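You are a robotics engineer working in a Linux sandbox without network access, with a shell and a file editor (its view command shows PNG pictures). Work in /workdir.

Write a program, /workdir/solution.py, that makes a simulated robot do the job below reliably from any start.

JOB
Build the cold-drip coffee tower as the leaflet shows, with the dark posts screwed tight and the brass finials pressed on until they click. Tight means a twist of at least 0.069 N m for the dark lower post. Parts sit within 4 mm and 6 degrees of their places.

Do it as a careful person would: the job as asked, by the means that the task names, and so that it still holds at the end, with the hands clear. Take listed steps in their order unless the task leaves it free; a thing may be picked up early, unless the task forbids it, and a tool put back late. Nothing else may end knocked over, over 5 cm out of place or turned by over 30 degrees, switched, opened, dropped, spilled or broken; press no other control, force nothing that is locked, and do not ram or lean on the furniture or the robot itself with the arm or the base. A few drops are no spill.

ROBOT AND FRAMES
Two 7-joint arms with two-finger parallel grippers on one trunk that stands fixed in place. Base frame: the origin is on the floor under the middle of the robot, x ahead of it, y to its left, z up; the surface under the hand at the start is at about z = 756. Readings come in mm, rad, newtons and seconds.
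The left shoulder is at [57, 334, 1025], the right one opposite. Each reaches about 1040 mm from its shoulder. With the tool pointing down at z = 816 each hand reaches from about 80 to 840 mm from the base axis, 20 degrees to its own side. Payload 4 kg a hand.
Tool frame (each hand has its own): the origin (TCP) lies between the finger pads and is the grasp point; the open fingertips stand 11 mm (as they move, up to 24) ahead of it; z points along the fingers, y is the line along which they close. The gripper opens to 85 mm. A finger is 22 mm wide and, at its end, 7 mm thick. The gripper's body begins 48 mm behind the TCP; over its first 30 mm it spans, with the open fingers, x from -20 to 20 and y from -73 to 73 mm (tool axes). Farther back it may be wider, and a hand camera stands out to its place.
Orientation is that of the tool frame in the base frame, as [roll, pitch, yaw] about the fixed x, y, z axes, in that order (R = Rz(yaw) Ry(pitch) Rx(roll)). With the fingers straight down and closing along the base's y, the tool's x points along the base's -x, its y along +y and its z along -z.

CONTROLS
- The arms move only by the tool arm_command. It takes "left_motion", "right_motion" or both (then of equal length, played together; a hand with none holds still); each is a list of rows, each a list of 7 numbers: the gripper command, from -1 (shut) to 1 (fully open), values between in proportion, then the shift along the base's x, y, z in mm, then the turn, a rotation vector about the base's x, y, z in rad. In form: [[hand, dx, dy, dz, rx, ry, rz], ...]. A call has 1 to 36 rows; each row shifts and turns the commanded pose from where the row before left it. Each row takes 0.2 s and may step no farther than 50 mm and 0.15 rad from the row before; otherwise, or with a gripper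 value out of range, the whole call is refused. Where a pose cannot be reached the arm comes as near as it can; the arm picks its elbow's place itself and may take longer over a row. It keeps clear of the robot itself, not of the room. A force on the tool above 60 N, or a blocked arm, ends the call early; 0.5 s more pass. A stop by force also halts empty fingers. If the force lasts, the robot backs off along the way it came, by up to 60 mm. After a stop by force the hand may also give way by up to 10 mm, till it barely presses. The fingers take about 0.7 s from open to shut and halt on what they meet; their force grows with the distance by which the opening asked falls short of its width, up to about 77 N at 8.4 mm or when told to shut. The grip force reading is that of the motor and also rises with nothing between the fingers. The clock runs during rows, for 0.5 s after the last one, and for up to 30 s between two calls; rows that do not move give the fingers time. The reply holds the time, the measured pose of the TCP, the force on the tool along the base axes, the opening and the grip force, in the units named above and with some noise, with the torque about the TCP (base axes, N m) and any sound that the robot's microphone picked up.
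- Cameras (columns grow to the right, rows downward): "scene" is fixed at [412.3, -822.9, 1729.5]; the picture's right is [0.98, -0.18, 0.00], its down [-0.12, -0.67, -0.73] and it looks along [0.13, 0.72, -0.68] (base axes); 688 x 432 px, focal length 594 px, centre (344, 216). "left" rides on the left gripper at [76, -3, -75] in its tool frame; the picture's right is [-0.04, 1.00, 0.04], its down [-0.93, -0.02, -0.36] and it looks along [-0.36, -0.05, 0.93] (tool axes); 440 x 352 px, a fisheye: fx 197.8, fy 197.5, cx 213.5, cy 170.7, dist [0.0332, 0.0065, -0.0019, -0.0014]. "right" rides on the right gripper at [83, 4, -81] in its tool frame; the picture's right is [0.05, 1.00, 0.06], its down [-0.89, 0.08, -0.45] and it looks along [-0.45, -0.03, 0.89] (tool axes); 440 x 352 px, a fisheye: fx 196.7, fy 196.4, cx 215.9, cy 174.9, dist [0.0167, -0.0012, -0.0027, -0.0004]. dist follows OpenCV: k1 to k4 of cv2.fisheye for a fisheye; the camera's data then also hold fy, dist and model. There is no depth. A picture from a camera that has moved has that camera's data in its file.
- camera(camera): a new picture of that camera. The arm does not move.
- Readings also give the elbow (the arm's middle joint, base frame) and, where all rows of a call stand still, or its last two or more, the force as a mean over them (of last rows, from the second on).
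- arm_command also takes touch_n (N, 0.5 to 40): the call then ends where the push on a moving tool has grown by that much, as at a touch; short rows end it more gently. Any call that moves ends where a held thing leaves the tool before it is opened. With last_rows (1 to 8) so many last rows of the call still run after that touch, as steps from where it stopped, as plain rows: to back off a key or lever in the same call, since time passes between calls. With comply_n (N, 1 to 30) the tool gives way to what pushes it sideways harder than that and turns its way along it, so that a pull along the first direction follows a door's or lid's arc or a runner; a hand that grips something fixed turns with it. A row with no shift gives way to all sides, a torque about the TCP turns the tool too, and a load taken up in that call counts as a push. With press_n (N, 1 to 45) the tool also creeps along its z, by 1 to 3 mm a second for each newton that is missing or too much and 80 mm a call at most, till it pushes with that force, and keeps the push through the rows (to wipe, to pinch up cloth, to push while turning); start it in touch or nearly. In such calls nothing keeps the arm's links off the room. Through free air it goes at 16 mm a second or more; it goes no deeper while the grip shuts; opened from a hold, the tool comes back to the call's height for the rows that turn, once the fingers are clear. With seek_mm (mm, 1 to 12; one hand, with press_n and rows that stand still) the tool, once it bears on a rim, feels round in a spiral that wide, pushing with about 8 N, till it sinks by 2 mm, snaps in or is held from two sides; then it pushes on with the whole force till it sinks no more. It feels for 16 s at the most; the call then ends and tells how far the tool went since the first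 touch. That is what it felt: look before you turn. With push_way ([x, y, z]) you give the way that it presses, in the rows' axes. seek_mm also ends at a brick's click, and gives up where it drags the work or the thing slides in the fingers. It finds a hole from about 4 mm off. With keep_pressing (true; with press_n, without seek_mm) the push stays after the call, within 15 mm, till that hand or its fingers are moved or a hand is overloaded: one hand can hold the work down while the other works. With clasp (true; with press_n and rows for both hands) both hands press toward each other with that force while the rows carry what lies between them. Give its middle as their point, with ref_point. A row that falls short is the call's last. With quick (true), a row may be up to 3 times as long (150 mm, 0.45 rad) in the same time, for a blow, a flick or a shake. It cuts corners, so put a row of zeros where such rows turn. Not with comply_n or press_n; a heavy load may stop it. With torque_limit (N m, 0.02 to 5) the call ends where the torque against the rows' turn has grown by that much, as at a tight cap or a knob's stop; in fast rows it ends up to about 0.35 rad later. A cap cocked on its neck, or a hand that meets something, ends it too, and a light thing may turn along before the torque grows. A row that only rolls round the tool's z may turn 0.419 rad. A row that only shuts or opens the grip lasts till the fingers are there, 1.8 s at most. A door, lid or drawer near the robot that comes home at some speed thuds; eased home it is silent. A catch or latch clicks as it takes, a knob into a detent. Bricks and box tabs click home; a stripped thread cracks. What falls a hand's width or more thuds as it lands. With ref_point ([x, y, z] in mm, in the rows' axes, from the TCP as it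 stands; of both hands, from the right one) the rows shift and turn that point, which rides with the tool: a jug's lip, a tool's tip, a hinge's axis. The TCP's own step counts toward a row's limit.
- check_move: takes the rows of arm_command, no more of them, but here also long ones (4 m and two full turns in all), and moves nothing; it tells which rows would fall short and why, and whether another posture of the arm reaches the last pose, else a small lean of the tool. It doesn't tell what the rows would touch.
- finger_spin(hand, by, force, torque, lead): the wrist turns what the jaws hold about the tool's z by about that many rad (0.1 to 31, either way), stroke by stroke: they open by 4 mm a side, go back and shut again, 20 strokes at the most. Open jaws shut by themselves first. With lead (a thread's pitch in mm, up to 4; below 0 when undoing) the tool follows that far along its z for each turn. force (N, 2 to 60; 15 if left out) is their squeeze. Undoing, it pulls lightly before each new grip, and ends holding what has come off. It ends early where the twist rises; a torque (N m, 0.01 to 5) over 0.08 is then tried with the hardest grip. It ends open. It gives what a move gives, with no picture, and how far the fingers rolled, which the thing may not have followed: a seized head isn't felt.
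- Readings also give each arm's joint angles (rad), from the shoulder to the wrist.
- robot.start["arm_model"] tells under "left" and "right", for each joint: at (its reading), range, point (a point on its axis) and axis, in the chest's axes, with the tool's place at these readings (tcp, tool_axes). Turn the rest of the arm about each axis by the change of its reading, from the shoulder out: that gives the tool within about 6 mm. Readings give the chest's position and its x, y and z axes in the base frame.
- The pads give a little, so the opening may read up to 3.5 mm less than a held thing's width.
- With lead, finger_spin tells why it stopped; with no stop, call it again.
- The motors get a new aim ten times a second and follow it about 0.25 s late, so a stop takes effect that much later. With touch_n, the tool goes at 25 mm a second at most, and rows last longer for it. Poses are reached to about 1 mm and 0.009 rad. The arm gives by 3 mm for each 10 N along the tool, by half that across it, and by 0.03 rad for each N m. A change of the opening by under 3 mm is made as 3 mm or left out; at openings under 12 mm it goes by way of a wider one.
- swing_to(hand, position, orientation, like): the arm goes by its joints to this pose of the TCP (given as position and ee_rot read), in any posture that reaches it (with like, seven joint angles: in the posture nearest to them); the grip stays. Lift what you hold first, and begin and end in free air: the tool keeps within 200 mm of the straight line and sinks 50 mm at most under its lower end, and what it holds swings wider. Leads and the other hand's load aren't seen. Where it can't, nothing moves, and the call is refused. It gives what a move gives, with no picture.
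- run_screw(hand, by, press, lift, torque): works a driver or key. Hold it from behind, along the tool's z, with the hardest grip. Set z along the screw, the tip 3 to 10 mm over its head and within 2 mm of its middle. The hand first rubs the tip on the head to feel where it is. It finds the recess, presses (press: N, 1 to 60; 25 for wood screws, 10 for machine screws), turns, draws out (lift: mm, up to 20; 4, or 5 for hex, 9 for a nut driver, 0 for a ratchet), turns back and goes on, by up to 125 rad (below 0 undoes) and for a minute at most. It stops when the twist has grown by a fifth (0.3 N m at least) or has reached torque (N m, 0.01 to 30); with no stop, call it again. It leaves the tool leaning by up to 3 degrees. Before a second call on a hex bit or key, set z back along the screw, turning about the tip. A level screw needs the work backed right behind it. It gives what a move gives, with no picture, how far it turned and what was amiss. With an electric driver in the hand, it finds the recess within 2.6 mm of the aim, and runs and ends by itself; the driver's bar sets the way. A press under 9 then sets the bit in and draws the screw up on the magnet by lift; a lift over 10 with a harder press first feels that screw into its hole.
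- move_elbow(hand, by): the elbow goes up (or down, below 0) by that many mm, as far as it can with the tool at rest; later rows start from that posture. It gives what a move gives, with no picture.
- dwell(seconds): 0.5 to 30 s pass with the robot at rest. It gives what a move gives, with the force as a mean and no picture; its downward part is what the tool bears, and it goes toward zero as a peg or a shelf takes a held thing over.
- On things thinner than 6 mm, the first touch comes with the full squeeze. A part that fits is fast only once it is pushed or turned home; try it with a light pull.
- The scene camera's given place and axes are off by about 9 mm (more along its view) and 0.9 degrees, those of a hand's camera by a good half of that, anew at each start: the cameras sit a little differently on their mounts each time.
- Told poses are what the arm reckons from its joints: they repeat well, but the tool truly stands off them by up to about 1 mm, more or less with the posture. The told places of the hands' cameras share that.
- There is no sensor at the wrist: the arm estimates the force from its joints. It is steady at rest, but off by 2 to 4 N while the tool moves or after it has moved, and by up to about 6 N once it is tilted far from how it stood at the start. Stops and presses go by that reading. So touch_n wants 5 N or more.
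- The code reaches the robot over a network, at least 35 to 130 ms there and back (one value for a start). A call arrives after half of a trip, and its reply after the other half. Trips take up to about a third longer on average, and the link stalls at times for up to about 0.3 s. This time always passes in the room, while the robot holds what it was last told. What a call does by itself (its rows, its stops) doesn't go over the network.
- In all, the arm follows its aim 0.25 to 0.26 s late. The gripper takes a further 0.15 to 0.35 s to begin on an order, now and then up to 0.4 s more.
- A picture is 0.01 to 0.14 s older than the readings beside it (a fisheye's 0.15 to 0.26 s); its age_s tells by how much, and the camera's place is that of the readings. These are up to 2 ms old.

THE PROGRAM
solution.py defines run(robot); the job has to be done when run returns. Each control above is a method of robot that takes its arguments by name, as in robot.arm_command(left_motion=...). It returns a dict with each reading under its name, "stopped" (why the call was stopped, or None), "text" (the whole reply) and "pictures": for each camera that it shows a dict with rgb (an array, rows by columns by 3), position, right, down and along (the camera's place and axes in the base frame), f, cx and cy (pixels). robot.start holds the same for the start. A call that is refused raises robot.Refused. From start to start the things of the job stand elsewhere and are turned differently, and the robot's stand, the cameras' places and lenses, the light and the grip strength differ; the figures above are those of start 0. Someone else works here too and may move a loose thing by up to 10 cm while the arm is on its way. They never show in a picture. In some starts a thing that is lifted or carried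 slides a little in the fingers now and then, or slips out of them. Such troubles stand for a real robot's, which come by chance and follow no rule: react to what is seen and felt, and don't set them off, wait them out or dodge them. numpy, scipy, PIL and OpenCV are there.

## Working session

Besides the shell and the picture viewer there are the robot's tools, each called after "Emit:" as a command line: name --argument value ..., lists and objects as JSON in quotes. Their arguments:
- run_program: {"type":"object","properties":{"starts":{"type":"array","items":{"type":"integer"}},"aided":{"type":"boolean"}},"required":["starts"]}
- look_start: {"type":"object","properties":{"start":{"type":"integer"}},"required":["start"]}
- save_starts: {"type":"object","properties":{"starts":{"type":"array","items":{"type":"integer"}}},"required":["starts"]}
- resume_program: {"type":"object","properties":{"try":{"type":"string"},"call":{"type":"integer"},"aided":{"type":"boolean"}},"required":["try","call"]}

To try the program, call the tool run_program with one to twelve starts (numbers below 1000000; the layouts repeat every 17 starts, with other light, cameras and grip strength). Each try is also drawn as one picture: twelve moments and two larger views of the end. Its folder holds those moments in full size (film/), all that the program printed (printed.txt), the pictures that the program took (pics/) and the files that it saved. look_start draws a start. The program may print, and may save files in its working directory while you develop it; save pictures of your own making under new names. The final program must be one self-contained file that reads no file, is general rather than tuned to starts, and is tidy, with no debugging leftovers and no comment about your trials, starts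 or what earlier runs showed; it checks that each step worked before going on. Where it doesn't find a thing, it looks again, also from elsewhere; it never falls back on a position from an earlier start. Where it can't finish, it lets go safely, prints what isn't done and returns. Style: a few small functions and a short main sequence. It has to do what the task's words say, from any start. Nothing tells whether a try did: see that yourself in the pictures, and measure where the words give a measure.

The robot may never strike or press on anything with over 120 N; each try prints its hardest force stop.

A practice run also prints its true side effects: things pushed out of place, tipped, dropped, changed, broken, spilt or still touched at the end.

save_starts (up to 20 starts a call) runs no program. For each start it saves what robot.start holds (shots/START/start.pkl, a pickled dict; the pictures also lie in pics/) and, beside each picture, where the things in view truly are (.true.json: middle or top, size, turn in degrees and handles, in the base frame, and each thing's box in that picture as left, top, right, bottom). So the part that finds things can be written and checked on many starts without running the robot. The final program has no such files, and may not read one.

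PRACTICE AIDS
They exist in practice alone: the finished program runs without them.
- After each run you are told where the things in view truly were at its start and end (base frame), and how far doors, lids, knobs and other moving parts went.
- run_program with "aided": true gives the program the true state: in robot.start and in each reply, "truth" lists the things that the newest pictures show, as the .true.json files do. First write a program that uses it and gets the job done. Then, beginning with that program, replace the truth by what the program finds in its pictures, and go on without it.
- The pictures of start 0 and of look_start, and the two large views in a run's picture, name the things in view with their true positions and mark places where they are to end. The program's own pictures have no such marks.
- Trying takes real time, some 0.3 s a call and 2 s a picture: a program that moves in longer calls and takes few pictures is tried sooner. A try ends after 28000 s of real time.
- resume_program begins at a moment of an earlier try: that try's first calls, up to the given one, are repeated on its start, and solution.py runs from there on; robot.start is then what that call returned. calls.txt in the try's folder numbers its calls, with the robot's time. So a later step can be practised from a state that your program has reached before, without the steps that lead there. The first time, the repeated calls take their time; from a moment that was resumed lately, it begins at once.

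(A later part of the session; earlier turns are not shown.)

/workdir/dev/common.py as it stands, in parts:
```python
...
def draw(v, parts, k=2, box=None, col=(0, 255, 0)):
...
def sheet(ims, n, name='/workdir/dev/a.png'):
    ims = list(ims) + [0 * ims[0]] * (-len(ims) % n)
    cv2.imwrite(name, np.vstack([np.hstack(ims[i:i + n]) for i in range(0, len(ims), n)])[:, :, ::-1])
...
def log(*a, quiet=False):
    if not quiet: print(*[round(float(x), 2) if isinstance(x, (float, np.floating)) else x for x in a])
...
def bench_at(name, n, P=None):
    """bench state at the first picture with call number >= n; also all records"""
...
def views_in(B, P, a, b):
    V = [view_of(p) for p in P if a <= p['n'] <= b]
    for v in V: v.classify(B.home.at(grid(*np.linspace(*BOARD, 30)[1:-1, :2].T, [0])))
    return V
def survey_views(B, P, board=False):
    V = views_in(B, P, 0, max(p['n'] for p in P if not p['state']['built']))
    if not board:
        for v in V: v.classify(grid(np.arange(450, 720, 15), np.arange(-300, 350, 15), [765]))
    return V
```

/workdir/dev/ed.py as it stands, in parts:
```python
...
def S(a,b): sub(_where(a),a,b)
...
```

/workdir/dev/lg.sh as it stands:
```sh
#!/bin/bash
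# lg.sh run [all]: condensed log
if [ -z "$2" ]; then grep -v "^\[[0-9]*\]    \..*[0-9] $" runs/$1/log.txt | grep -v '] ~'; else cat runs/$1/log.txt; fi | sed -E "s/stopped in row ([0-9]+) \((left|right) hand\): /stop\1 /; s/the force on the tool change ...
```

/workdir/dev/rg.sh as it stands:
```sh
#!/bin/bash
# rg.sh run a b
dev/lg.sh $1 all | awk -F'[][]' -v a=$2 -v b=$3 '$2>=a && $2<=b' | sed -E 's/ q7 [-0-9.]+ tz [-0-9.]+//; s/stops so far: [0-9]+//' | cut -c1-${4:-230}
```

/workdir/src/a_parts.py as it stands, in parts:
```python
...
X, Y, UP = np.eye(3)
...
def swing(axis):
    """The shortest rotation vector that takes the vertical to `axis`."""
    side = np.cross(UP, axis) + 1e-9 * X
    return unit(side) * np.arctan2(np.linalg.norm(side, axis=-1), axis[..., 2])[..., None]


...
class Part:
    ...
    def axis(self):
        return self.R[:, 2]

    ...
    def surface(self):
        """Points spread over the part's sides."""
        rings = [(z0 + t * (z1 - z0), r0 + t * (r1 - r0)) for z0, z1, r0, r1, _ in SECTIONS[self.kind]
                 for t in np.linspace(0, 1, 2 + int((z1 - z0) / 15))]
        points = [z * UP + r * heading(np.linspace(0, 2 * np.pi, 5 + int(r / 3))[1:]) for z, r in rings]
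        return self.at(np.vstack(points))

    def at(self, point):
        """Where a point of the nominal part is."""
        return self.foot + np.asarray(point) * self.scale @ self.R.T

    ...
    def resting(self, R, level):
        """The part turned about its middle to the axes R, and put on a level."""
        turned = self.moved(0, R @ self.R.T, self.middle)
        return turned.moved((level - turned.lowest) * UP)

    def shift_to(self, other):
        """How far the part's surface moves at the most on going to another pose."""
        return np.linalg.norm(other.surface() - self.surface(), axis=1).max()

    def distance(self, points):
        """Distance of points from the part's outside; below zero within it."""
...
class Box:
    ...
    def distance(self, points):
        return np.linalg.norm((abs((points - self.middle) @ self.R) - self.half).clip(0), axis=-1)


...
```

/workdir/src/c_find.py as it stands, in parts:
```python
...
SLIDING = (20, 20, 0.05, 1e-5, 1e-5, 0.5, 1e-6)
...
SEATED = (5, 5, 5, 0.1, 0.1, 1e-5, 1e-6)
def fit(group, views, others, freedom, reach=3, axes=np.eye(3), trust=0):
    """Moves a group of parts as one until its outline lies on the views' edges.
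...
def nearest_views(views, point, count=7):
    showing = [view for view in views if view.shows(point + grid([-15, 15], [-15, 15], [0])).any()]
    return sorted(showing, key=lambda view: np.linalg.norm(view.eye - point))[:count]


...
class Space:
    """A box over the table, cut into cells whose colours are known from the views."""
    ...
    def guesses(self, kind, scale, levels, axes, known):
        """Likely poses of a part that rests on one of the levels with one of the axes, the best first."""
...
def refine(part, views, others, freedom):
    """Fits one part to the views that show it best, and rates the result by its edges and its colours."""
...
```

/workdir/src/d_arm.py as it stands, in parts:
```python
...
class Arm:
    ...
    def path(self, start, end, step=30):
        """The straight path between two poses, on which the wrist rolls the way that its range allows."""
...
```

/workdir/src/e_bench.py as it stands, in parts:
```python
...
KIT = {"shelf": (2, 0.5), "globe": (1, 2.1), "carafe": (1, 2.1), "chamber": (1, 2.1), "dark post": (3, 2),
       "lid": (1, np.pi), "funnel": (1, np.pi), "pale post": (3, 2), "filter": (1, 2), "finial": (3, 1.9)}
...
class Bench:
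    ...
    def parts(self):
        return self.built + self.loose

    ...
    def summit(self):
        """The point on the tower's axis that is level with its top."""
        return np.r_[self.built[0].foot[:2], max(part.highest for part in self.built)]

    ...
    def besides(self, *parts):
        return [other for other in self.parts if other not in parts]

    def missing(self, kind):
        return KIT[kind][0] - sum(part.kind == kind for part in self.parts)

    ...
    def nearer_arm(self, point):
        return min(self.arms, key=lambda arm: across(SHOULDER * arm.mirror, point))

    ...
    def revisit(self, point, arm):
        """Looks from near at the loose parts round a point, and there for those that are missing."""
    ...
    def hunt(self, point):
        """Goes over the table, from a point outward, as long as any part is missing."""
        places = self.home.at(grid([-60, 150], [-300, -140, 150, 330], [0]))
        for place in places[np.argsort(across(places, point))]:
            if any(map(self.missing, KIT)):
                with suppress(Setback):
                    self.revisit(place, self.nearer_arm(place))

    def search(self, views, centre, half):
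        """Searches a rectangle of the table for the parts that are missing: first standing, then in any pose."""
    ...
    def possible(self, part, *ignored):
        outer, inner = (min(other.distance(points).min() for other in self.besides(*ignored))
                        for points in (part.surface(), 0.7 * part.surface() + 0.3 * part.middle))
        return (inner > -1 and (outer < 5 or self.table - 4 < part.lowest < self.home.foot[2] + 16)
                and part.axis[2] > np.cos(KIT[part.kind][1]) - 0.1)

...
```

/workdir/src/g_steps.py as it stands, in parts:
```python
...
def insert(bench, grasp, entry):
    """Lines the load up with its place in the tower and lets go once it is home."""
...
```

```bash
cd /workdir && dev/rg.sh 023_start50 295 340 | cut -c1-220; cat dev/common.py; cat dev/wrap.py; ls runs/023_start53 runs/023_start53/pics | head -30
```

```text
[296] . r 16r g68 t1107 [ 548.7 -137.4 1011.4] F [-0.3 -0.1 1.1] w 67.6 0.0 
[297] tower [-0.3 0. 0. ] -0.3 0.54 T?
[297] placed [-0.4 -0.5 1.1] [-0.5 0.4] 1.72 0.52 T?
[298] . r 12r g68 t1112 [ 559.2 -339.4 947. ] F [ 0.7 -0.5 1.5] w 67.6 0.0 
[300] . r 16r g68 t1116 [ 559.6 -339.1 946.9] F [-0.1 -1.5 1.6] w 67.6 0.0 
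[302] . r 16r g68 t1120 [ 559.1 -338.9 947.2] F [-0.1 -0.8 2. ] w 67.6 0.1 
[303] ~ revisit filter [ 0.3 0.3 -0. ] 0.71 T?
[303] ~ revisit pale post [-0.1 0.4 0. ] 0.55 T?
[303] ~ revisit pale post [ 0.4 -0.1 0. ] 0.58 T?
[303] ~ revisit finial [ 0.3 -0.3 0. ] 0.73 T?
[303] ~ revisit pale post [-0. -0.7 0. ] 0.57 T?
[303] ~ revisit lid [ 0.1 0.2 -0. ] 0.72 T?
[303] == filter right 2.59 tilt 0.0 [ 559.9 -339.3 767. ] [ 547.9 -137.4 890.1]
[304] . r 6r g26 t1126 [ 560.2 -338.9 895.2] F [ 0.8 -0.8 1.1] w 26.2 0.0 
[305] seen [-0.7 0.2 0. ] 0.56 T?
[306] . r 7r g26 {touch_n: 8} t1128 [ 558.5 -339.3 869.8] F [-0.7 -0.4 1.1] w 26.2 0.0 
[307] . r 1r g6 t1130 [ 559. -339.3 869.8] F [ 0. -0.9 1.3] w 13.3 55.0 
[308] load [0.1 0.2 0.5] [0, 0, 0] 0.55 T?
[309] . r 11r g6 t1132 [ 558.9 -339.6 1035.8] F [-1.6 -1.1 1.1] w 13.3 55.0 
[310] . r 12r g6 t1135 [ 548.5 -137.6 1090. ] F [1.1 0.7 0.1] w 13.3 54.1 
[311] seat [ 0.1 -0.4 0. ] 0.0 0.63 T?
[311] load [0, 0, 0] [0, 0, 0] 0.52 T?
[312] . r 3r g6 t1137 [ 548.3 -138.3 1075.4] F [ 0.6 -0.6 0.4] w 13.3 54.5 
[313] . r 36r g6 {touch_n: 7} t1145 [ 548.6 -137.9 1020.4] F [0.2 0.1 1.4] w 13.3 55.1 
[314] . r 25r g6 {touch_n: 7} t1150 [ 548.7 -137.3 993.1] F [ 0.7 -1.2 0.6] w 13.3 54.6 ["stop24 TOUCH"]
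[314] gap [0.5 0.7 0.2]
[315] . r 1r g26 t1152 [ 548.4 -138.2 993. ] F [ 0.4 -1. 0.4] w 25.5 0.0 
[316] . r 7r g26 t1153 [ 548.3 -138.4 1023.6] F [-0.2 -0.3 0.9] w 25.5 0.1 
[317] . r 7r g26 t1156 [ 547.8 -137.5 1026.6] F [ 0.7 -0.7 1.4] w 25.5 0.1 
[319] . r 16r g26 t1159 [ 548.2 -137.4 1026.9] F [0. 0.5 0.9] w 25.5 0.1 
[321] . r 16r g26 t1163 [ 547.9 -137.1 1026.8] F [ 1.1 -0.4 0.5] w 25.5 0.1 
[322] tower [0.2 0.1 0. ] 0.08 0.59 T?
[322] placed [ 2.7 -0.7 1. ] [-0.9 -3.8] 6.24 0.55 T?
[322] SETBACK it does not sit in its place
[323] . r 1r g26 t1165 [ 547.9 -137.1 1027. ] F [ 1. -0.5 0.5] w 25.5 0.0 
[324] . r 2r g26 t1166 [ 547.9 -137.1 1026.9] F [ 1.1 -0.5 0.5] w 25.5 0.1 
[325] . move_e r {by: 150} t1168 [ 548. -137. 1026.7] F [0.6 0. 1.2] w 25.5 0.0 
[326] . r 3r g26 t1170 [ 548. -137. 1026.6] F [0.6 0.1 1.1] w 25.5 0.0 
[328] . r 16r g26 t1174 [ 548.2 -137.4 1025.8] F [-0.4 -0.3 1.4] w 25.5 0.0 
[330] . r 16r g26 t1177 [ 548.2 -137.1 1026.3] F [ 0.3 -1.7 0.6] w 25.5 0.0 
[331] tower [ 0.2 -0. 0. ] -0.01 0.57 T?
[332] . r 3r g26 t1179 [ 548. -136.9 1022.3] F [-0.1 -1.2 0.6] w 25.5 0.0 
[334] . r 16r g26 t1183 [ 548.2 -137.2 1022. ] F [ 0.1 -0.7 1.4] w 25.5 0.0 
[336] . r 16r g26 t1187 [ 547.9 -137.4 1022.3] F [-0.2 0.3 1.7] w 25.5 0.0 
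[337] revisit filter [0. 0. 0.] 0 T?
[338] . r 10r g26 t1194 [ 462.4 -263.4 957.4] F [ 1.5 -0.8 1.7] w 25.5 0.0 
[340] . r 16r g26 t1198 [ 462.8 -263.3 957.3] F [ 0.9 -0.4 1.3] w 25.5 0.0 
import sys, glob, pickle, time, json
sys.path.insert(0, '/workdir/dev')
for f in sorted(glob.glob('/workdir/src/*.py')): exec(compile(open(f).read(), f, 'exec'))
np.set_printoptions(suppress=True, precision=2, linewidth=160)
KIND = {'tower base': 'base', 'pale upper post': 'pale post', 'dark lower post': 'dark post', 'round shelf': 'shelf', 'small glass carafe': 'carafe', 'china funnel': 'funnel',
        'glass brew chamber': 'chamber', 'lift-out filter': 'filter', 'glass water globe': 'globe', 'globe lid': 'lid', 'brass finial': 'finial'}
def mkview(p, err=np.zeros(6)):
    r, s = p['r'], p['side']
    v = View(p, (np.array(r[s + '_position']), Rotation.from_euler('xyz', r[s + '_ee_rot']).as_matrix()), r[s + '_width'], err); v.side = s
    return v
def true_parts(truth):
    s = [t for t in truth if t['name'] == 'tower base'][0]['size'][0] / 170
    return [Part(KIND[t['name']], np.array([*t['centre'][:2], t['foot_top_z'][0]]), turn(UP * np.radians(t['yaw'] + 90)), s) for t in truth if t['tilt'] == 0 and t['name'] in KIND]
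def draw(v, parts, k=2, box=None, col=(0, 255, 0)):
    im = cv2.resize(v.picture['rgb'], None, fx=k, fy=k, interpolation=cv2.INTER_CUBIC)
    for p in parts:
        for u in v.project(p.outline(v.eye)[0]):
            x, y = np.round((u + .5) * k - .5).astype(int)
            if 0 <= x < im.shape[1] and 0 <= y < im.shape[0]: im[y, x] = col
    if box is not None:
        c = (v.project(box[0]) * k).astype(int); h = box[1]
        im = np.pad(im, ((2000, 2000), (2000, 2000), (0, 0)))[2000 + c[1] - h:2000 + c[1] + h, 2000 + c[0] - h:2000 + c[0] + h]
    return im[::-1, ::-1].copy()
def sheet(ims, n, name='/workdir/dev/a.png'):
    ims = list(ims) + [0 * ims[0]] * (-len(ims) % n)
    cv2.imwrite(name, np.vstack([np.hstack(ims[i:i + n]) for i in range(0, len(ims), n)])[:, :, ::-1])
def load9(s):
    D = pickle.load(open(f'/workdir/runs/009_start{s}/pics.pkl', 'rb')); E = pickle.load(open('/workdir/dev/cal9.pkl', 'rb'))
    V = []
    for p in D['pics']:
        v = mkview(p, E[s, p['side']])
        if all(np.linalg.norm(v.eye - w.eye) > 10 for w in V): V.append(v)
    return V, true_parts(D['start']['truth']), D['start']['truth']
S10 = [5, 8, 9, 10, 11, 12, 13, 14, 15, 16]
def load10(s):
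    import os
    D = pickle.load(open(f'/workdir/runs/010_start{s}/pics.pkl', 'rb')); V = []
    for p in D['pics']:
        v = View(p['picture'], p['tool'], p['opening'], np.zeros(6)); v.side = p['side']; V.append(v)
    f = f'/workdir/runs/010_start{s}/cal.pkl'
    if not os.path.exists(f):
        E = {}; P = {}
        for side in ('left', 'right'):
            E[side], pairs = calibrate([v for v in V if v.side == side]); P[side] = triangulate(pairs)
        pickle.dump((E, P), open(f, 'wb'))
    E, P = pickle.load(open(f, 'rb'))
    for v in V: v.correct(E[v.side])
    return V, true_parts(D['truth']), D['truth'], P
def load_run(name):
    return pickle.load(open(f'/workdir/runs/{name}/views.pkl', 'rb'))
def view_of(p):
    pic = dict(p['picture']); pic['rgb'] = cv2.imdecode(pic['rgb'], 1)
    return View(pic, (np.array(p['position']), Rotation.from_euler('xyz', p['rot']).as_matrix()), p['opening'], p['state']['error'][p['side']])
def truth_of(p, part):
    c = [t for t in p['truth'] if KIND.get(t['name']) == part.kind]
    t = min(c, key=lambda t: np.linalg.norm(t['centre'] - part.middle), default=None)
    return t if t and np.linalg.norm(t['centre'] - part.middle) < 30 else None
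def log(*a, quiet=False):
    if not quiet: print(*[round(float(x), 2) if isinstance(x, (float, np.floating)) else x for x in a])
def truth_error(p): return ''
class Rb: pass
def bench_at(name, n, P=None):
    """bench state at the first picture with call number >= n; also all records"""
    P = P or load_run(name); p = [p for p in P if p['n'] >= n and p['state']['built']][0]; S = p['state']; first = [p for p in P if p['state']['built']][0]['state']
    r = Rb(); r.start = pickle.load(open(f"/workdir/shots/{int(name.split('start')[1]) % 17}/start.pkl", 'rb'))
    B = Bench(r); B.home = Part(**first['built'][0]); B.table = S['table']; B.built = [Part(**d) for d in S['built']]; B.loose = [Part(**d) for d in S['loose']]
    B.risers = [d['foot'] for d in first['loose'] if d['kind'] == 'shelf']
    for f in S['fixed']: b = object.__new__(Part if 'kind' in f else Box); b.__dict__ = f; B.fixed.append(b)
    if len(B.fixed) == 2: B.fixed += [replace(Part(**d), kind='peg') for d in first['loose'] if 'post' in d['kind']]
    for q in P: q['state']['error'] = S['error']
    return B, P
def views_in(B, P, a, b):
    V = [view_of(p) for p in P if a <= p['n'] <= b]
    for v in V: v.classify(B.home.at(grid(*np.linspace(*BOARD, 30)[1:-1, :2].T, [0])))
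    return V
def survey_views(B, P, board=False):
    V = views_in(B, P, 0, max(p['n'] for p in P if not p['state']['built']))
    if not board:
        for v in V: v.classify(grid(np.arange(450, 720, 15), np.arange(-300, 350, 15), [765]))
    return V


# ---- development wrapper
import pickle as _pickle, time as _time, traceback as _tb
np.set_printoptions(suppress=True, precision=1, linewidth=200)
_KIND = {'tower base': 'base', 'pale upper post': 'pale post', 'dark lower post': 'dark post', 'round shelf': 'shelf', 'small glass carafe': 'carafe', 'china funnel': 'funnel',
         'glass brew chamber': 'chamber', 'lift-out filter': 'filter', 'glass water globe': 'globe', 'globe lid': 'lid', 'brass finial': 'finial'}
_S = dict(n=0, truth=[], f=None, pics=[], last=None)


def log(*a, quiet=False):
    print(f"[{_S['n']}]" + ' ~' * bool(quiet), *[round(float(x), 2) if isinstance(x, (float, np.floating)) else x for x in a], file=_S['f'], flush=True)


def truth_error(part):
    c = [t for t in _S['truth'] if _KIND.get(t['name']) == part.kind]
    if not c: return 'T?'
    t = min(c, key=lambda t: np.linalg.norm(t['centre'] - part.middle))
    e = t['centre'] - part.middle
    if np.linalg.norm(e) > 30: return 'T?'
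    if t['tilt'] < 3: e[2] = t['foot_top_z'][0] - part.foot[2]
    return f"T{e}" + (f"t{t['tilt']}" if t['tilt'] else '')


class _Proxy:
    def __init__(self, robot): self._r = robot

    def __getattr__(self, name):
        f = getattr(self._r, name)
        if name in ('start', 'Refused'): return f

        def call(**kw):
            r = f(**kw); _S['n'] += 1
            if r.get('truth'): _S['truth'] = r['truth']
            if name == 'camera':
                s, q = kw['camera'], _S['last']; p = dict(r['pictures'][s]); p['rgb'] = cv2.imencode('.png', p['rgb'])[1]
                _S['pics'].append(dict(n=_S['n'], picture=p, side=s, truth=_S['truth'], opening=q.get(s + '_width'), position=q.get(s + '_position'), rot=q.get(s + '_ee_rot'), state=_state()))
                return r
            _S['last'] = r
            s = kw.get('hand') or ('left' if 'left_motion' in kw else 'right')
            extra = [l for l in r['text'].split('\n') if l and not l.startswith(('left', 'right', 'chest', 'time', 'truth', 'stops so far'))]
            if name != 'dwell' or extra:
                rows = kw.get(s + '_motion'); opts = {k: v for k, v in kw.items() if k in ('touch_n', 'press_n', 'seek_mm', 'comply_n', 'by', 'torque_limit')}
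                log('   .', name[:6], s[0], f"{len(rows)}r g{(rows[-1][0] + 1) * 42.5:.0f}" if rows else '', opts or '', f"t{r['time']:.0f}", np.array(r[s + '_position']), 'F', np.array(r[s + '_force']), 'w', r[s + '_width'], r[s + '_gripper_force'], 'q3', r[s + '_joint angles'][2], 'q7', r[s + '_joint angles'][6], 'tz', r[s + '_torque'][2], extra or '')
            return r
        return call


def _state():
    b = _S.get('bench')
    return b and dict(error={a.side: a.camera_error for a in b.arms}, load={a.side: a.load and dict(a.load.__dict__) for a in b.arms}, table=b.table, fixed=[dict(f.__dict__) for f in b.fixed],
                      built=[dict(p.__dict__) for p in b.built], loose=[dict(p.__dict__) for p in b.loose])


_run, _init = run, Bench.__init__


def _init2(self, robot): _init(self, robot); _S['bench'] = self


Bench.__init__ = _init2


def run(robot):
    _S['f'] = open('log.txt', 'w'); t0 = _time.process_time()
    try:
        _run(_Proxy(robot))
    except Exception:
        log(_tb.format_exc()); print(_tb.format_exc()[-300:])
    finally:
        log('cpu', _time.process_time() - t0)
        _pickle.dump(_S['pics'], open('views.pkl', 'wb'))
runs/023_start53:
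calls.txt
film
film.png
log.txt
pics
printed.txt
solution.py
views.pkl

runs/023_start53/pics:
000_left.json
000_left.png
000_right.json
000_right.png
000_scene.json
000_scene.png
010_left.json
010_left.png
013_left.json
013_left.png
015_left.json
015_left.png
018_left.json
018_left.png
020_left.json
020_left.png
023_left.json
023_left.png
029_right.json
```

View /workdir/runs/023_start53/film.png

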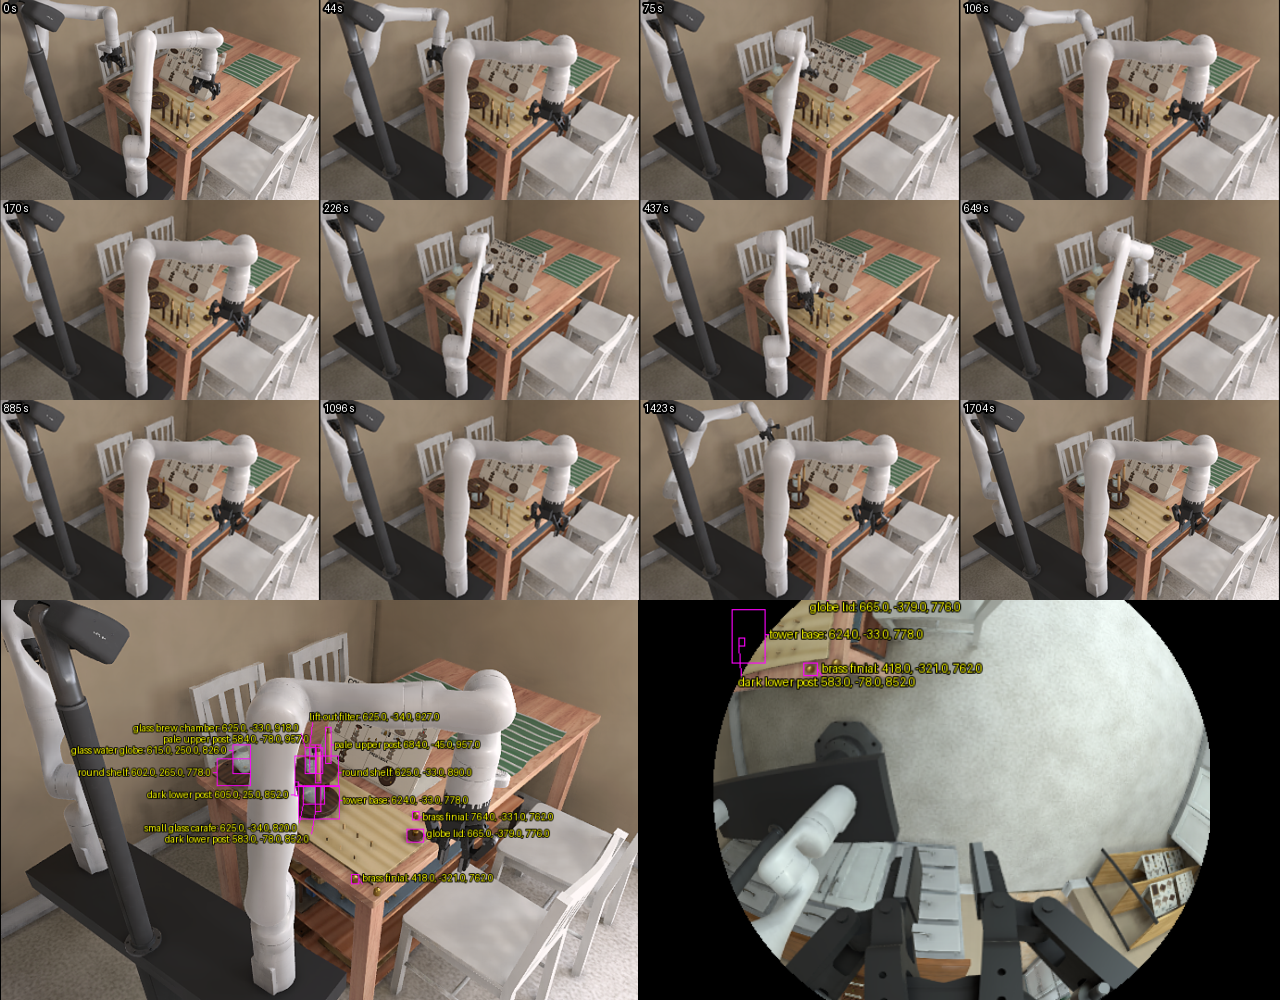

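```bash
cd /workdir/dev && cat > q53.py <<'E'
from common import *
B, P = bench_at('023_start53', 54)
V = survey_views(B, P, board=False)
print(len(V), B.home.foot, B.table, B.home.scale, B.levels)
B.loose = []
origin = B.home.foot
centre, half = origin + 40*X, (340, 500)
space = Space(V, [*centre[:2] - half, B.table - 2], [*centre[:2] + half, B.summit[2] + 125])
for g in itertools.islice(space.guesses('shelf', B.home.scale, B.levels, UP[None], B.fixed[1:] + B.parts), 24):
    p, s = refine(g, V, B.parts, SLIDING)
    print(g.middle, p.middle, round(s, 2), B.possible(p))
t = Part('shelf', np.array([601, 266, 772.7]), np.eye(3), B.home.scale)
p, s = refine(t, V, B.parts, SLIDING); print(p.middle, s)
W = nearest_views(V, t.middle)
print(fit([p], W, B.parts, SLIDING, 2.5)[1])
sheet([draw(v, [p], 2, (p.middle, 150)) for v in W], 4)
E
python q53.py
```

```text
20 [624.16 -32.78 761.64] 750.8011994832248 0.9727889924255844 [np.float64(750.8011994832248), np.float64(761.640481124231), np.float64(772.63299673864), np.float64(781.5826554689554)]
[736.16 127.22 777.11] [739.93 126.06 777.2 ] 0.71 True
[624.16 -32.78 786.06] [618.02 -36.63 786.04] 0.23 True
[596.16 267.22 786.06] [602.15 264.36 786.02] 0.36 False
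[624.16 -24.78 755.28] [625.04 -30.56 755.28] 0.58 True
[600.16 271.22 755.28] [597.64 272.53 755.28] 0.22 True
[916.16 207.22 755.28] [916.19 209.31 755.28] 0.13 True
[656.16  91.22 777.11] [657.01  82.99 777.11] 0.13 False
[640.16 379.22 755.28] [636.74 372.13 755.28] 0.11 True
[788.16 131.22 777.11] [795.45 134.92 777.11] 0.15 True
[692.16 183.22 777.11] [692.18 182.04 777.11] 0.11 True
[928.16 203.22 786.06] [923.45 207.83 786.06] 0.12 False
[740.16 395.22 766.12] [744.77 396.76 766.11] 0.12 True
[ 844.16 -124.78  777.11] [ 847.37 -121.38  777.11] 0.16 True
[828.16 151.22 755.28] [828.37 156.09 755.28] 0.1 True
[636.16 307.22 755.28] [636.44 308.04 755.28] 0.14 True
[536.16 323.22 755.28] [531.6  322.59 755.27] 0.13 True
[808.16  27.22 766.12] [811.31  25.01 766.12] 0.08 True
[688.16  71.22 777.11] [689.25  69.31 777.11] 0.08 False
[620.16 387.22 786.06] [615.69 383.51 786.06] 0.09 False
[504.16 247.22 777.11] [506.73 245.88 777.11] 0.08 True
[632.16 287.22 777.11] [633.08 291.31 777.11] 0.14 True
[528.16 -80.78 755.28] [527.83 -75.1  755.28] 0.09 True
[684.16 215.22 755.28] [684.42 216.55 755.28] 0.08 True
[928.16 267.22 755.28] [928.36 270.13 755.28] 0.09 True
[600.8  265.68 777.25] 0.7253207064504302
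0.7286012632857685
```

View /workdir/dev/a.png

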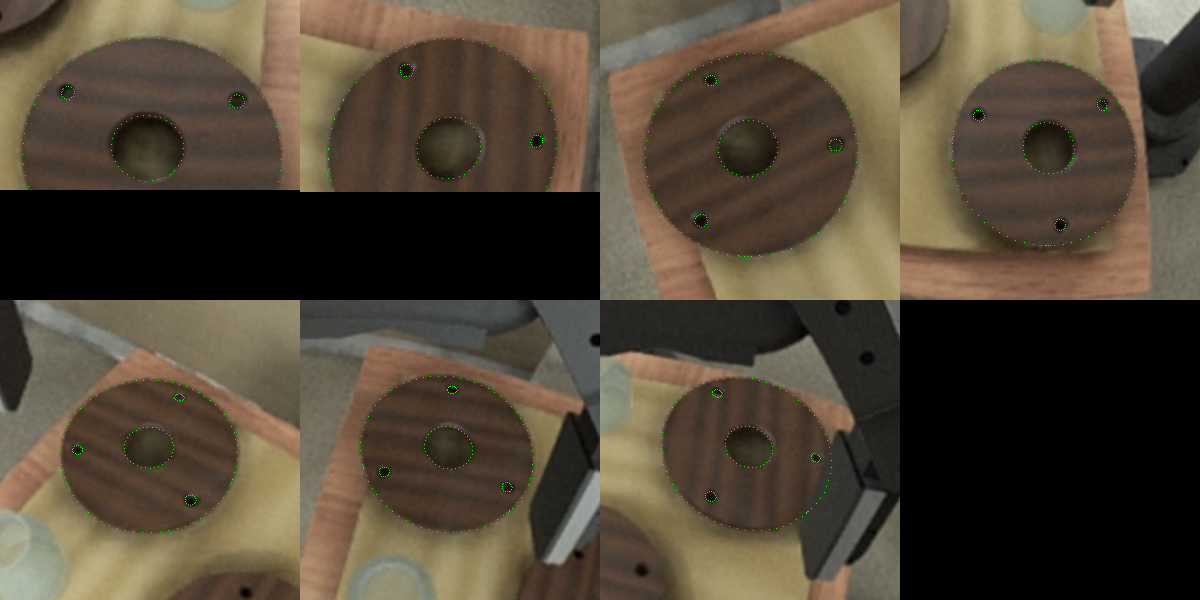

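```bash
cd /workdir/dev && cat > q50.py <<'E'
from common import *
ims = []
for name, n in (('023_start50', 322), ('023_start56', 360)):
    B, P = bench_at(name, n)
    V = views_in(B, P, n - 4, n)
    part = B.built[-1]
    (seen,), s = fit([part], V, B.besides(part), SEATED, 4)
    print(part.kind, part.foot, seen.foot, part.at(91*UP), seen.at(91*UP), s, B.built[-2].foot)
    ims += [draw(v, [seen], 4, (part.at(50*UP), 200)) for v in V]
sheet(ims, 3)
E
python q50.py; cd ..; python - <<'E'
import glob,re,collections,numpy as np
D=collections.defaultdict(list)
for f in sorted(glob.glob('runs/02[0-3]_*/log.txt')):
    k=None
    for l in open(f):
        m=re.search(r'== (?:ASIDE)?([a-z ]+?) (left|right)',l)
        if m: k=m.group(1)
        if ' placed ' in l:
            v=[float(x) for x in re.findall(r'-?\d+\.?\d*',l.split('placed')[1].split('T')[0])]
            D[k].append((v,f[5:16],l.split('T')[-1].strip()))
for k,v in D.items():
    a=np.array([x[0] for x in v]); print(k,len(a),'dz',np.percentile(a[:,2],[0,2,50,98,100]).round(1),'shift',np.percentile(a[:,5],[50,90,98,100]).round(1),'tilt',np.percentile(np.hypot(a[:,3],a[:,4]),[50,90,98,100]).round(1),'sup',np.percentile(a[:,6],[0,2,50]).round(2))
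for k in ('filter','chamber'):
  for x in sorted(D[k],key=lambda x:-x[0][5])[:10]: print(k,x)
E
```

```text
filter [ 547.93 -137.37  890.13] [ 553.74 -138.73  891.21] [ 547.93 -137.37  981.23] [ 547.89 -137.3   982.11] 0.5531681028851883 [ 547.93 -137.37  886.13]
filter [484.73  70.12 889.63] [490.17  67.81 890.67] [484.73  70.12 984.47] [485.52  70.79 985.36] 0.6138499326806915 [484.73  70.12 885.46]
finial 100 dz [-2.8 -2.  -0.5  0.9  1.4] shift [1.4 2.4 2.9 3.4] tilt [ 2.2  5.   6.4 10.9] sup [0.47 0.54 0.62]
globe 34 dz [-0.4 -0.1  1.   2.   2. ] shift [1.6 2.6 3.5 4.4] tilt [0.6 1.3 2.2 3.4] sup [0.47 0.47 0.55]
lid 34 dz [-1.5 -1.5 -0.3  0.8  0.9] shift [1.  1.5 1.9 2.1] tilt [0.8 1.2 1.7 1.9] sup [0.56 0.58 0.64]
dark post 108 dz [-4.4 -2.2 -0.7  1.5  1.9] shift [1.2 2.1 2.4 5.1] tilt [0.2 0.5 0.7 1. ] sup [0.44 0.45 0.56]
carafe 36 dz [-0.1  0.2  1.   2.4  2.7] shift [1.4 1.8 2.6 2.9] tilt [0.3 0.5 0.8 1. ] sup [0.68 0.69 0.74]
funnel 36 dz [-1.2 -1.1  0.3  1.5  1.5] shift [1.1 1.9 2.5 3.1] tilt [0.7 1.4 2.7 4.8] sup [0.66 0.67 0.74]
shelf 68 dz [-1.3 -0.4  0.3  1.3  1.9] shift [0.7 1.5 1.8 2.2] tilt [0.2 0.4 0.6 0.6] sup [0.5  0.51 0.57]
chamber 35 dz [-0.6 -0.1  0.8  2.   2.1] shift [2.3 3.2 4.4 4.5] tilt [1.1 2.  3.1 3.3] sup [0.5  0.51 0.6 ]
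filter 35 dz [-0.8 -0.5  0.5  1.8  1.9] shift [2.9 4.4 5.9 6.2] tilt [1.9 2.9 3.7 3.9] sup [0.54 0.55 0.66]
pale post 102 dz [-1.3 -0.3  0.8  2.   2.8] shift [1.1 1.8 2.1 2.9] tilt [0.2 0.5 0.5 0.6] sup [0.49 0.5  0.59]
filter ([2.7, -0.7, 1.0, -0.9, -3.8, 6.24, 0.55], '023_start50', '?')
filter ([2.4, -1.3, 1.0, -1.7, -2.8, 5.71, 0.61], '023_start56', '?')
filter ([1.8, 1.0, -0.8, 2.3, -2.7, 5.2, 0.64], '021_start26', '[-0.  -0.8 -0.5]')
filter ([2.0, -0.0, 0.8, 0.1, -2.8, 4.58, 0.64], '022_start39', '[0.3 0.1 0.7]')
filter ([1.2, -1.5, 0.8, -1.7, -1.9, 4.2, 0.66], '023_start54', '?')
filter ([2.0, 0.3, -0.0, 0.4, -2.2, 3.92, 0.62], '021_start32', '[0.4 0.3 0.6]')
filter ([1.9, -0.6, 0.9, -0.7, -1.7, 3.84, 0.66], '021_start31', '[1.1 0.2 0.2]')
filter ([1.7, 0.3, 0.9, -0.0, -2.2, 3.78, 0.61], '021_start33', '[ 0.5  0.1 -0.8]')
filter ([1.2, -1.0, 0.9, -1.2, -1.7, 3.63, 0.62], '022_start38', '[ 1.1 -0.2 -0.4]')
filter ([1.1, -0.0, -0.1, 0.2, -3.0, 3.56, 0.59], '023_start42', '?')
chamber ([0.1, -2.2, 0.9, -2.8, 1.1, 4.48, 0.55], '023_start42', '?')
chamber ([0.1, -1.6, 0.7, -3.3, 0.4, 4.3, 0.61], '023_start43', '?')
chamber ([-1.5, -0.9, 0.6, -1.1, 2.3, 3.85, 0.64], '023_start56', '?')
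chamber ([0.5, -1.3, 1.1, -2.1, 0.1, 3.35, 0.58], '023_start44', '?')
chamber ([0.9, -1.2, 0.8, -1.3, -1.1, 2.92, 0.58], '021_start24', '[-0.2 -0.1  1.4]')
chamber ([0.8, -0.5, 2.1, -1.1, 0.0, 2.92, 0.57], '023_start46', '?')
chamber ([1.3, -0.4, 1.2, -0.6, -1.3, 2.9, 0.6], '022_start52', '[ 0.1 -0.1  0.8]')
chamber ([-0.9, -0.8, 0.8, -1.0, 1.4, 2.78, 0.61], '022_start37', '[-0.   0.1  0.1]')
chamber ([1.2, -0.6, 1.0, -0.7, -1.0, 2.64, 0.64], '022_start40', '[1.  0.4 0.8]')
chamber ([0.2, -0.6, 1.9, -0.8, 0.6, 2.56, 0.62], '021_start29', '[0.8 0.3 1.5]')
```

View /workdir/dev/a.png

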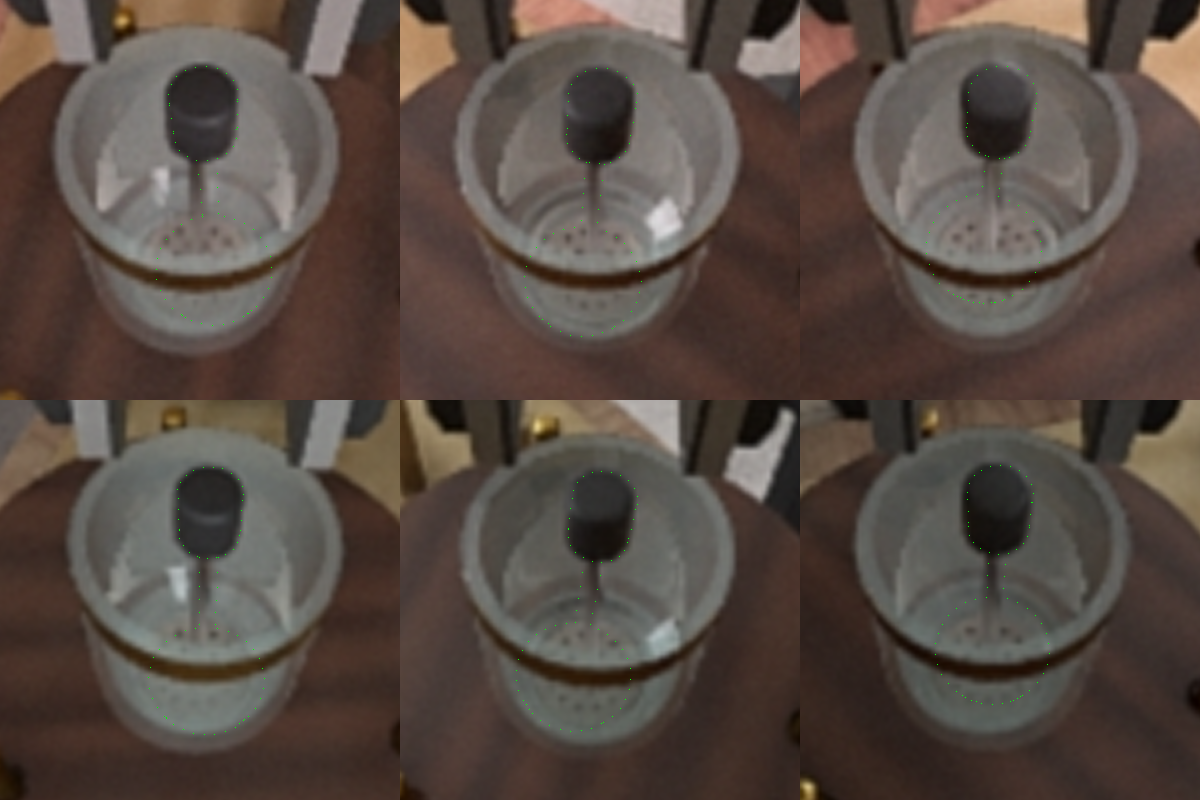

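```bash
cd /workdir && cat dev/ed.py && grep -n "def verify" -A14 src/g_steps.py && grep -n "def take_best" -A42 src/e_bench.py && grep -n "def persist" -A18 src/g_steps.py && grep -n shift_to src/*.py
```

```text
def sub(f,a,b):
    f='/workdir/src/'+f if '/' not in f else f
    s=open(f).read(); assert s.count(a)==1,(f,a,s.count(a)); open(f,'w').write(s.replace(a,b))
def between(f,a,b,new):
    f='/workdir/src/'+f
    s=open(f).read(); i=s.index(a); j=s.index(b,i) if b else len(s); open(f,'w').write(s[:i]+new+s[j:])
import glob as _g, os as _o
def _where(a):
    f=[f for f in _g.glob('/workdir/src/*.py') if a in open(f).read()]; assert len(f)==1,(a,f); return _o.path.basename(f[0])
def S(a,b): sub(_where(a),a,b)
def B(a,b,new): between(_where(a),a,b,new)
281:def verify(bench):
282-    """Looks whether the newest part of the tower sits in its place, and notes how it is centred."""
283-    views = bench.follow_tower(bench.arms[0])
284-    part = bench.built[-1]
285-    (seen,), support = fit([part], views, bench.besides(part), SEATED, 4)
286-    log("placed", seen.middle - part.middle, np.degrees(swing(seen.axis))[:2], part.shift_to(seen), support, truth_error(part))  #DBG
287-    if support < 0.28 or part.shift_to(seen) > 6:
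288-        reject(bench, part, "it does not sit in its place")
289-    bench.built[-1] = part.moved(0.6 * (seen.middle - part.middle) * [1, 1, 0])
290-
291-
292-def fetch(bench, step):
293-    """Looks at a step's part from near, picks it up and puts it into the tower."""
294-    grasp = next_grasp(bench, step)
295-    if step.kind == "shelf" and grasp.arm is not bench.arms[0]:
250:    def take_best(self, space, kind, axes, least):
251-        """Accepts the best finds of a kind that neither float nor lie within other parts."""
252-        count, freedom = (8, SLIDING) if len(axes) == 1 else (16, FREE)
253-        guesses = space.guesses(kind, self.home.scale, self.levels, axes, self.fixed[1:] + self.parts)
254-        finds = [refine(guess, space.views, self.parts, freedom)
255-                 for guess in itertools.islice(guesses, count * (self.missing(kind) + 1))]
256-        for part, score in sorted(finds, key=rating, reverse=True):
257-            if self.missing(kind) and score > least - 0.1 and self.possible(part):
258-                part, score = self.settle(part, space.views)
259-                in_doubt = "post" in kind and self.missing("dark post") and self.missing("pale post")
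260-                if score > least and (not in_doubt or kind_of_post(part, space.views, self.parts) == kind):
261-                    log("  found", part.kind, part.middle, np.degrees(np.arccos(min(1, part.axis[2]))), score, truth_error(part), quiet=score > 0.5 and part.upright and len(self.built) == 4)  #DBG
262-                    self.loose.append(part)
263-
264-    def possible(self, part, *ignored):
265-        outer, inner = (min(other.distance(points).min() for other in self.besides(*ignored))
266-                        for points in (part.surface(), 0.7 * part.surface() + 0.3 * part.middle))
267-        return (inner > -1 and (outer < 5 or self.table - 4 < part.lowest < self.home.foot[2] + 16)
268-                and part.axis[2] > np.cos(KIT[part.kind][1]) - 0.1)
269-
270-    def settle(self, part, views):
271-        """The best of the ways in which a part seen there may rest, with its rating; leaning counts against it."""
272-        round_about = heading(np.arctan2(*part.axis[1::-1]) + np.arange(8) * np.pi / 4)
273-        leaning = [part.axis, -part.axis, *unit(UP + 0.37 * round_about)]
274-        levels = [level for level in self.levels if abs(level - part.lowest) < 14] or [part.lowest]
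275-        ways = ([UP], SLIDING, 0), (round_about, SLIDING, 0.02), (leaning, FREE, 0.04 + 1.5 / part.bulk)
276-        finds = [(part, 0)]
277-        for axes, freedom, penalty in ways:
278-            for axis, level in itertools.product(axes, levels):
279-                if not part.upright or axis[2] > 0.5 or part.kind == "finial":
280-                    seen, score = refine(part.resting(turn(swing(axis)), level), views, self.besides(part), freedom)
281-                    finds.append((seen, (score - penalty) * self.possible(seen, part)))
282-            if part.upright and max(map(rating, finds)) > 0.57:
283-                break
284-        return max(finds, key=rating)
285-
286-
287-def rating(candidate):
288-    return candidate[1]
289-
290-
291-def least_turn(R):
292-    """The smallest turn about the vertical that does to the tower's three corners what R does."""
359:def persist(bench, action, subject):
360-    """Does something; after a setback, looks at things anew and tries again."""
361-    for attempt in range(8):
362-        try:
363-            if attempt:
364-                spot = np.r_[bench.arms[0].position[:2], bench.home.foot[2]]
365-                let_go(bench)
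366-                bench.follow_tower(bench.arms[0])
367-                bench.revisit(spot, bench.arms[0])
368-                bench.hunt(spot)
369-            return action(bench, subject)
370-        except Setback as setback:
371-            log("SETBACK", setback)  #DBG
372-            trouble = setback
373-    raise trouble
374-
375-
376-def withdraw(bench):
377-    """Lets go of anything that is still held, at the worst right below the hand, and takes the hands to rest."""
src/a_parts.py:152:    def shift_to(self, other):
src/g_steps.py:34:    if support < 0.23 or part.shift_to(seen) > 4:
src/g_steps.py:286:    log("placed", seen.middle - part.middle, np.degrees(swing(seen.axis))[:2], part.shift_to(seen), support, truth_error(part))  #DBG
src/g_steps.py:287:    if support < 0.28 or part.shift_to(seen) > 6:
```

```bash
cd /workdir && python - <<'E'
import glob,re,collections,numpy as np
H={'dark post':142.5,'pale post':126.3,'shelf':9.2,'carafe':77.2,'funnel':24.8,'chamber':80,'filter':91.3,'finial':23.2,'globe':89.2,'lid':27.5}
D=collections.defaultdict(list)
for f in sorted(glob.glob('runs/0[12][0-9]_*/log.txt')):
    k=None
    for l in open(f):
        m=re.search(r'== (?:ASIDE)?([a-z ]+?) (left|right)',l)
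        if m: k=m.group(1)
        if ' placed ' in l and k in H:
            v=[float(x) for x in re.findall(r'-?\d+\.?\d*',l.split('placed')[1].split('T')[0])]
            if len(v)!=7: continue
            t=np.array(v[:3])+np.array([v[4],-v[3],0])*np.pi/180*H[k]/2
            D[k].append((np.linalg.norm(t),f[5:16],v))
for k,v in D.items():
    print(k,len(v),np.percentile([x[0] for x in v],[50,90,98,100]).round(1),max(v)[1:])
E
```

```text
dark post 162 [1.  2.1 3.5 4.7] ('015_start12', [-0.2, -0.0, -4.7, -0.2, -0.1, 4.77, 0.5])
carafe 49 [1.3 1.8 2.9 3. ] ('017_start2/', [0.6, -1.1, 2.5, 0.6, 0.3, 3.22, 0.76])
funnel 49 [0.9 1.5 1.6 2.4] ('021_start32', [-0.5, -2.6, 0.5, -1.4, -0.7, 3.1, 0.75])
shelf 91 [0.5 1.  1.5 2. ] ('023_start53', [0.5, -0.2, 1.9, 0.2, 0.0, 2.16, 0.6])
chamber 46 [0.9 1.6 2.  2.3] ('023_start46', [0.8, -0.5, 2.1, -1.1, 0.0, 2.92, 0.57])
filter 46 [0.9 1.5 2.3 2.3] ('023_start57', [1.1, 0.0, 1.9, -1.5, -0.7, 3.18, 0.67])
pale post 135 [1.  1.7 2.2 2.8] ('023_start46', [-0.2, 0.0, 2.8, -0.2, -0.2, 2.89, 0.62])
finial 144 [1.1 2.1 2.7 3.5] ('015_start9/', [0.9, 0.9, -3.1, -0.8, 1.6, 3.65, 0.5])
globe 44 [1.3 2.1 2.6 3.2] ('021_start25', [0.1, 0.4, 2.0, 0.2, -3.4, 4.42, 0.55])
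lid 44 [0.8 1.2 1.6 1.7] ('021_start30', [-0.1, -0.7, -1.5, 0.4, 0.3, 1.86, 0.69])
```

```bash
cd /workdir && python - <<'E'
import sys; sys.path.insert(0,'/workdir/dev')
from ed import *
S('''    if support < 0.28 or part.shift_to(seen) > 6:''','''    if support < 0.28 or np.linalg.norm(seen.top - part.top) > 6:''')
S('''np.degrees(swing(seen.axis))[:2], part.shift_to(seen), support''','''np.degrees(swing(seen.axis))[:2], np.linalg.norm(seen.top - part.top), support''')
S('''    @property
    def lowest(self):''','''    @property
    def top(self):
        return self.foot + self.axis * self.height

    @property
    def lowest(self):''')
S('''        guesses = space.guesses(kind, self.home.scale, self.levels, axes, self.fixed[1:] + self.parts)
        finds = [refine(guess, space.views, self.parts, freedom)
                 for guess in itertools.islice(guesses, count * (self.missing(kind) + 1))]
''','''        guesses = space.guesses(kind, self.home.scale, self.levels, axes, self.fixed[1:] + self.parts)
        finds = [refine(guess.resting(guess.R, level), space.views, self.parts, freedom)
                 for guess in itertools.islice(guesses, count * (self.missing(kind) + 1))
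                 for level in (self.levels_near(guess) if freedom is SLIDING else [guess.lowest])]
''')
S('''    def possible(self, part, *ignored):
        outer, inner = (min(other.distance(points).min() for other in self.besides(*ignored))
                        for points in (part.surface(), 0.7 * part.surface() + 0.3 * part.middle))
        return (inner > -1 and (outer < 5 or self.table - 4 < part.lowest < self.home.foot[2] + 16)
                and part.axis[2] > np.cos(KIT[part.kind][1]) - 0.1)
''','''    def possible(self, part, *ignored):
        """Whether a part can rest so: it neither floats, nor lies within another part, nor is that one seen twice."""
        others = self.besides(*ignored)
        outer, inner = (min(other.distance(points).min() for other in others)
                        for points in (part.surface(), 0.7 * part.surface() + 0.3 * part.middle))
        apart = min(np.linalg.norm(other.middle - part.middle) / min(other.radius, part.radius) for other in others)
        return (inner > -1 and apart > 0.5 and (outer < 5 or self.table - 4 < part.lowest < self.home.foot[2] + 16)
                and part.axis[2] > np.cos(KIT[part.kind][1]) - 0.1)
''')
S('''"""Accepts the best finds of a kind that neither float nor lie within other parts."""''','''"""Accepts the best finds of a kind that are possible."""''')
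S('''        levels = [level for level in self.levels if abs(level - part.lowest) < 14] or [part.lowest]
''','')
S('''itertools.product(axes, levels):
                if not part.upright''','''itertools.product(axes, self.levels_near(part)):
                if not part.upright''')
S('''    @property
    def unlatched(self):''','''    def levels_near(self, part):
        return [level for level in self.levels if abs(level - part.lowest) < 14] or [part.lowest]

    @property
    def unlatched(self):''')
S('''                bench.revisit(spot, bench.arms[0])
                bench.hunt(spot)
''','''                bench.revisit(spot, bench.arms[0])
                for place in [part.middle for part in bench.loose if part.kind == subject.kind and attempt > 1]:
                    bench.revisit(place, bench.nearer_arm(place))
                bench.hunt(spot)
''')
E
cat > dev/t5.py <<'E'
"""offline survey check: finds vs. the start truth"""
from common import *
import re, multiprocessing as mp, io, contextlib
def one(name):
    global log
    B, P = bench_at(name, 0)
    V = survey_views(B, P)
    was = list(B.loose); B.loose = []; B.fixed = B.fixed[:2]; B.built = B.built[:4]
    out = []
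    def log(*a, quiet=False): out.append(a)
    t0 = time.process_time()
    B.search(V, B.home.foot + 40 * X, (340, 500))
    s = f"{name} n={len(B.loose)} cpu {time.process_time()-t0:.0f} "
    for a in out:
        near = min([np.linalg.norm(w.middle - a[2]) for w in was if w.kind == a[1]], default=999)
        if a[4] < 0.55 or near > 2 or a[3] > 1: s += f"| {a[1]} {np.round(a[2])} t{a[3]:.0f} {a[4]:.2f} d{near:.0f}"
    return s
if __name__ == '__main__':
    names = [d.split('/')[-2] for a in sys.argv[1:] for d in sorted(glob.glob(f'/workdir/runs/{a}*/views.pkl'))]
    with mp.Pool(min(8, mp.cpu_count())) as p:
        for s in p.imap(one, names): print(s, flush=True)
E
nproc; cd dev; OMP_NUM_THREADS=1 timeout 560 python t5.py 023 022
```

```text
2
023_start42 n=17 cpu 75 
023_start43 n=17 cpu 67 
023_start44 n=17 cpu 95 
023_start46 n=17 cpu 69 
023_start47 n=17 cpu 57 
023_start49 n=17 cpu 57 
023_start50 n=17 cpu 64 
023_start53 n=17 cpu 54 
023_start54 n=17 cpu 58 
023_start55 n=17 cpu 60 
023_start56 n=17 cpu 58 
023_start57 n=17 cpu 56 
022_start35 n=17 cpu 59 
022_start36 n=17 cpu 63 
022_start37 n=17 cpu 59 
022_start38 n=17 cpu 64 
```

```bash
cd /workdir/dev && sed -i 's/    global log/    import common/; s/    t0 = time.process_time()/    common.log = log; t0 = time.process_time()/' t5.py && OMP_NUM_THREADS=1 python t5.py 023 022 021 020 > t5.out 2>&1; cat t5.out
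```

```text
Still running in the background as job /tmp/bash_jobs.1000/f8006b7b76c9 (pid 8669).
```

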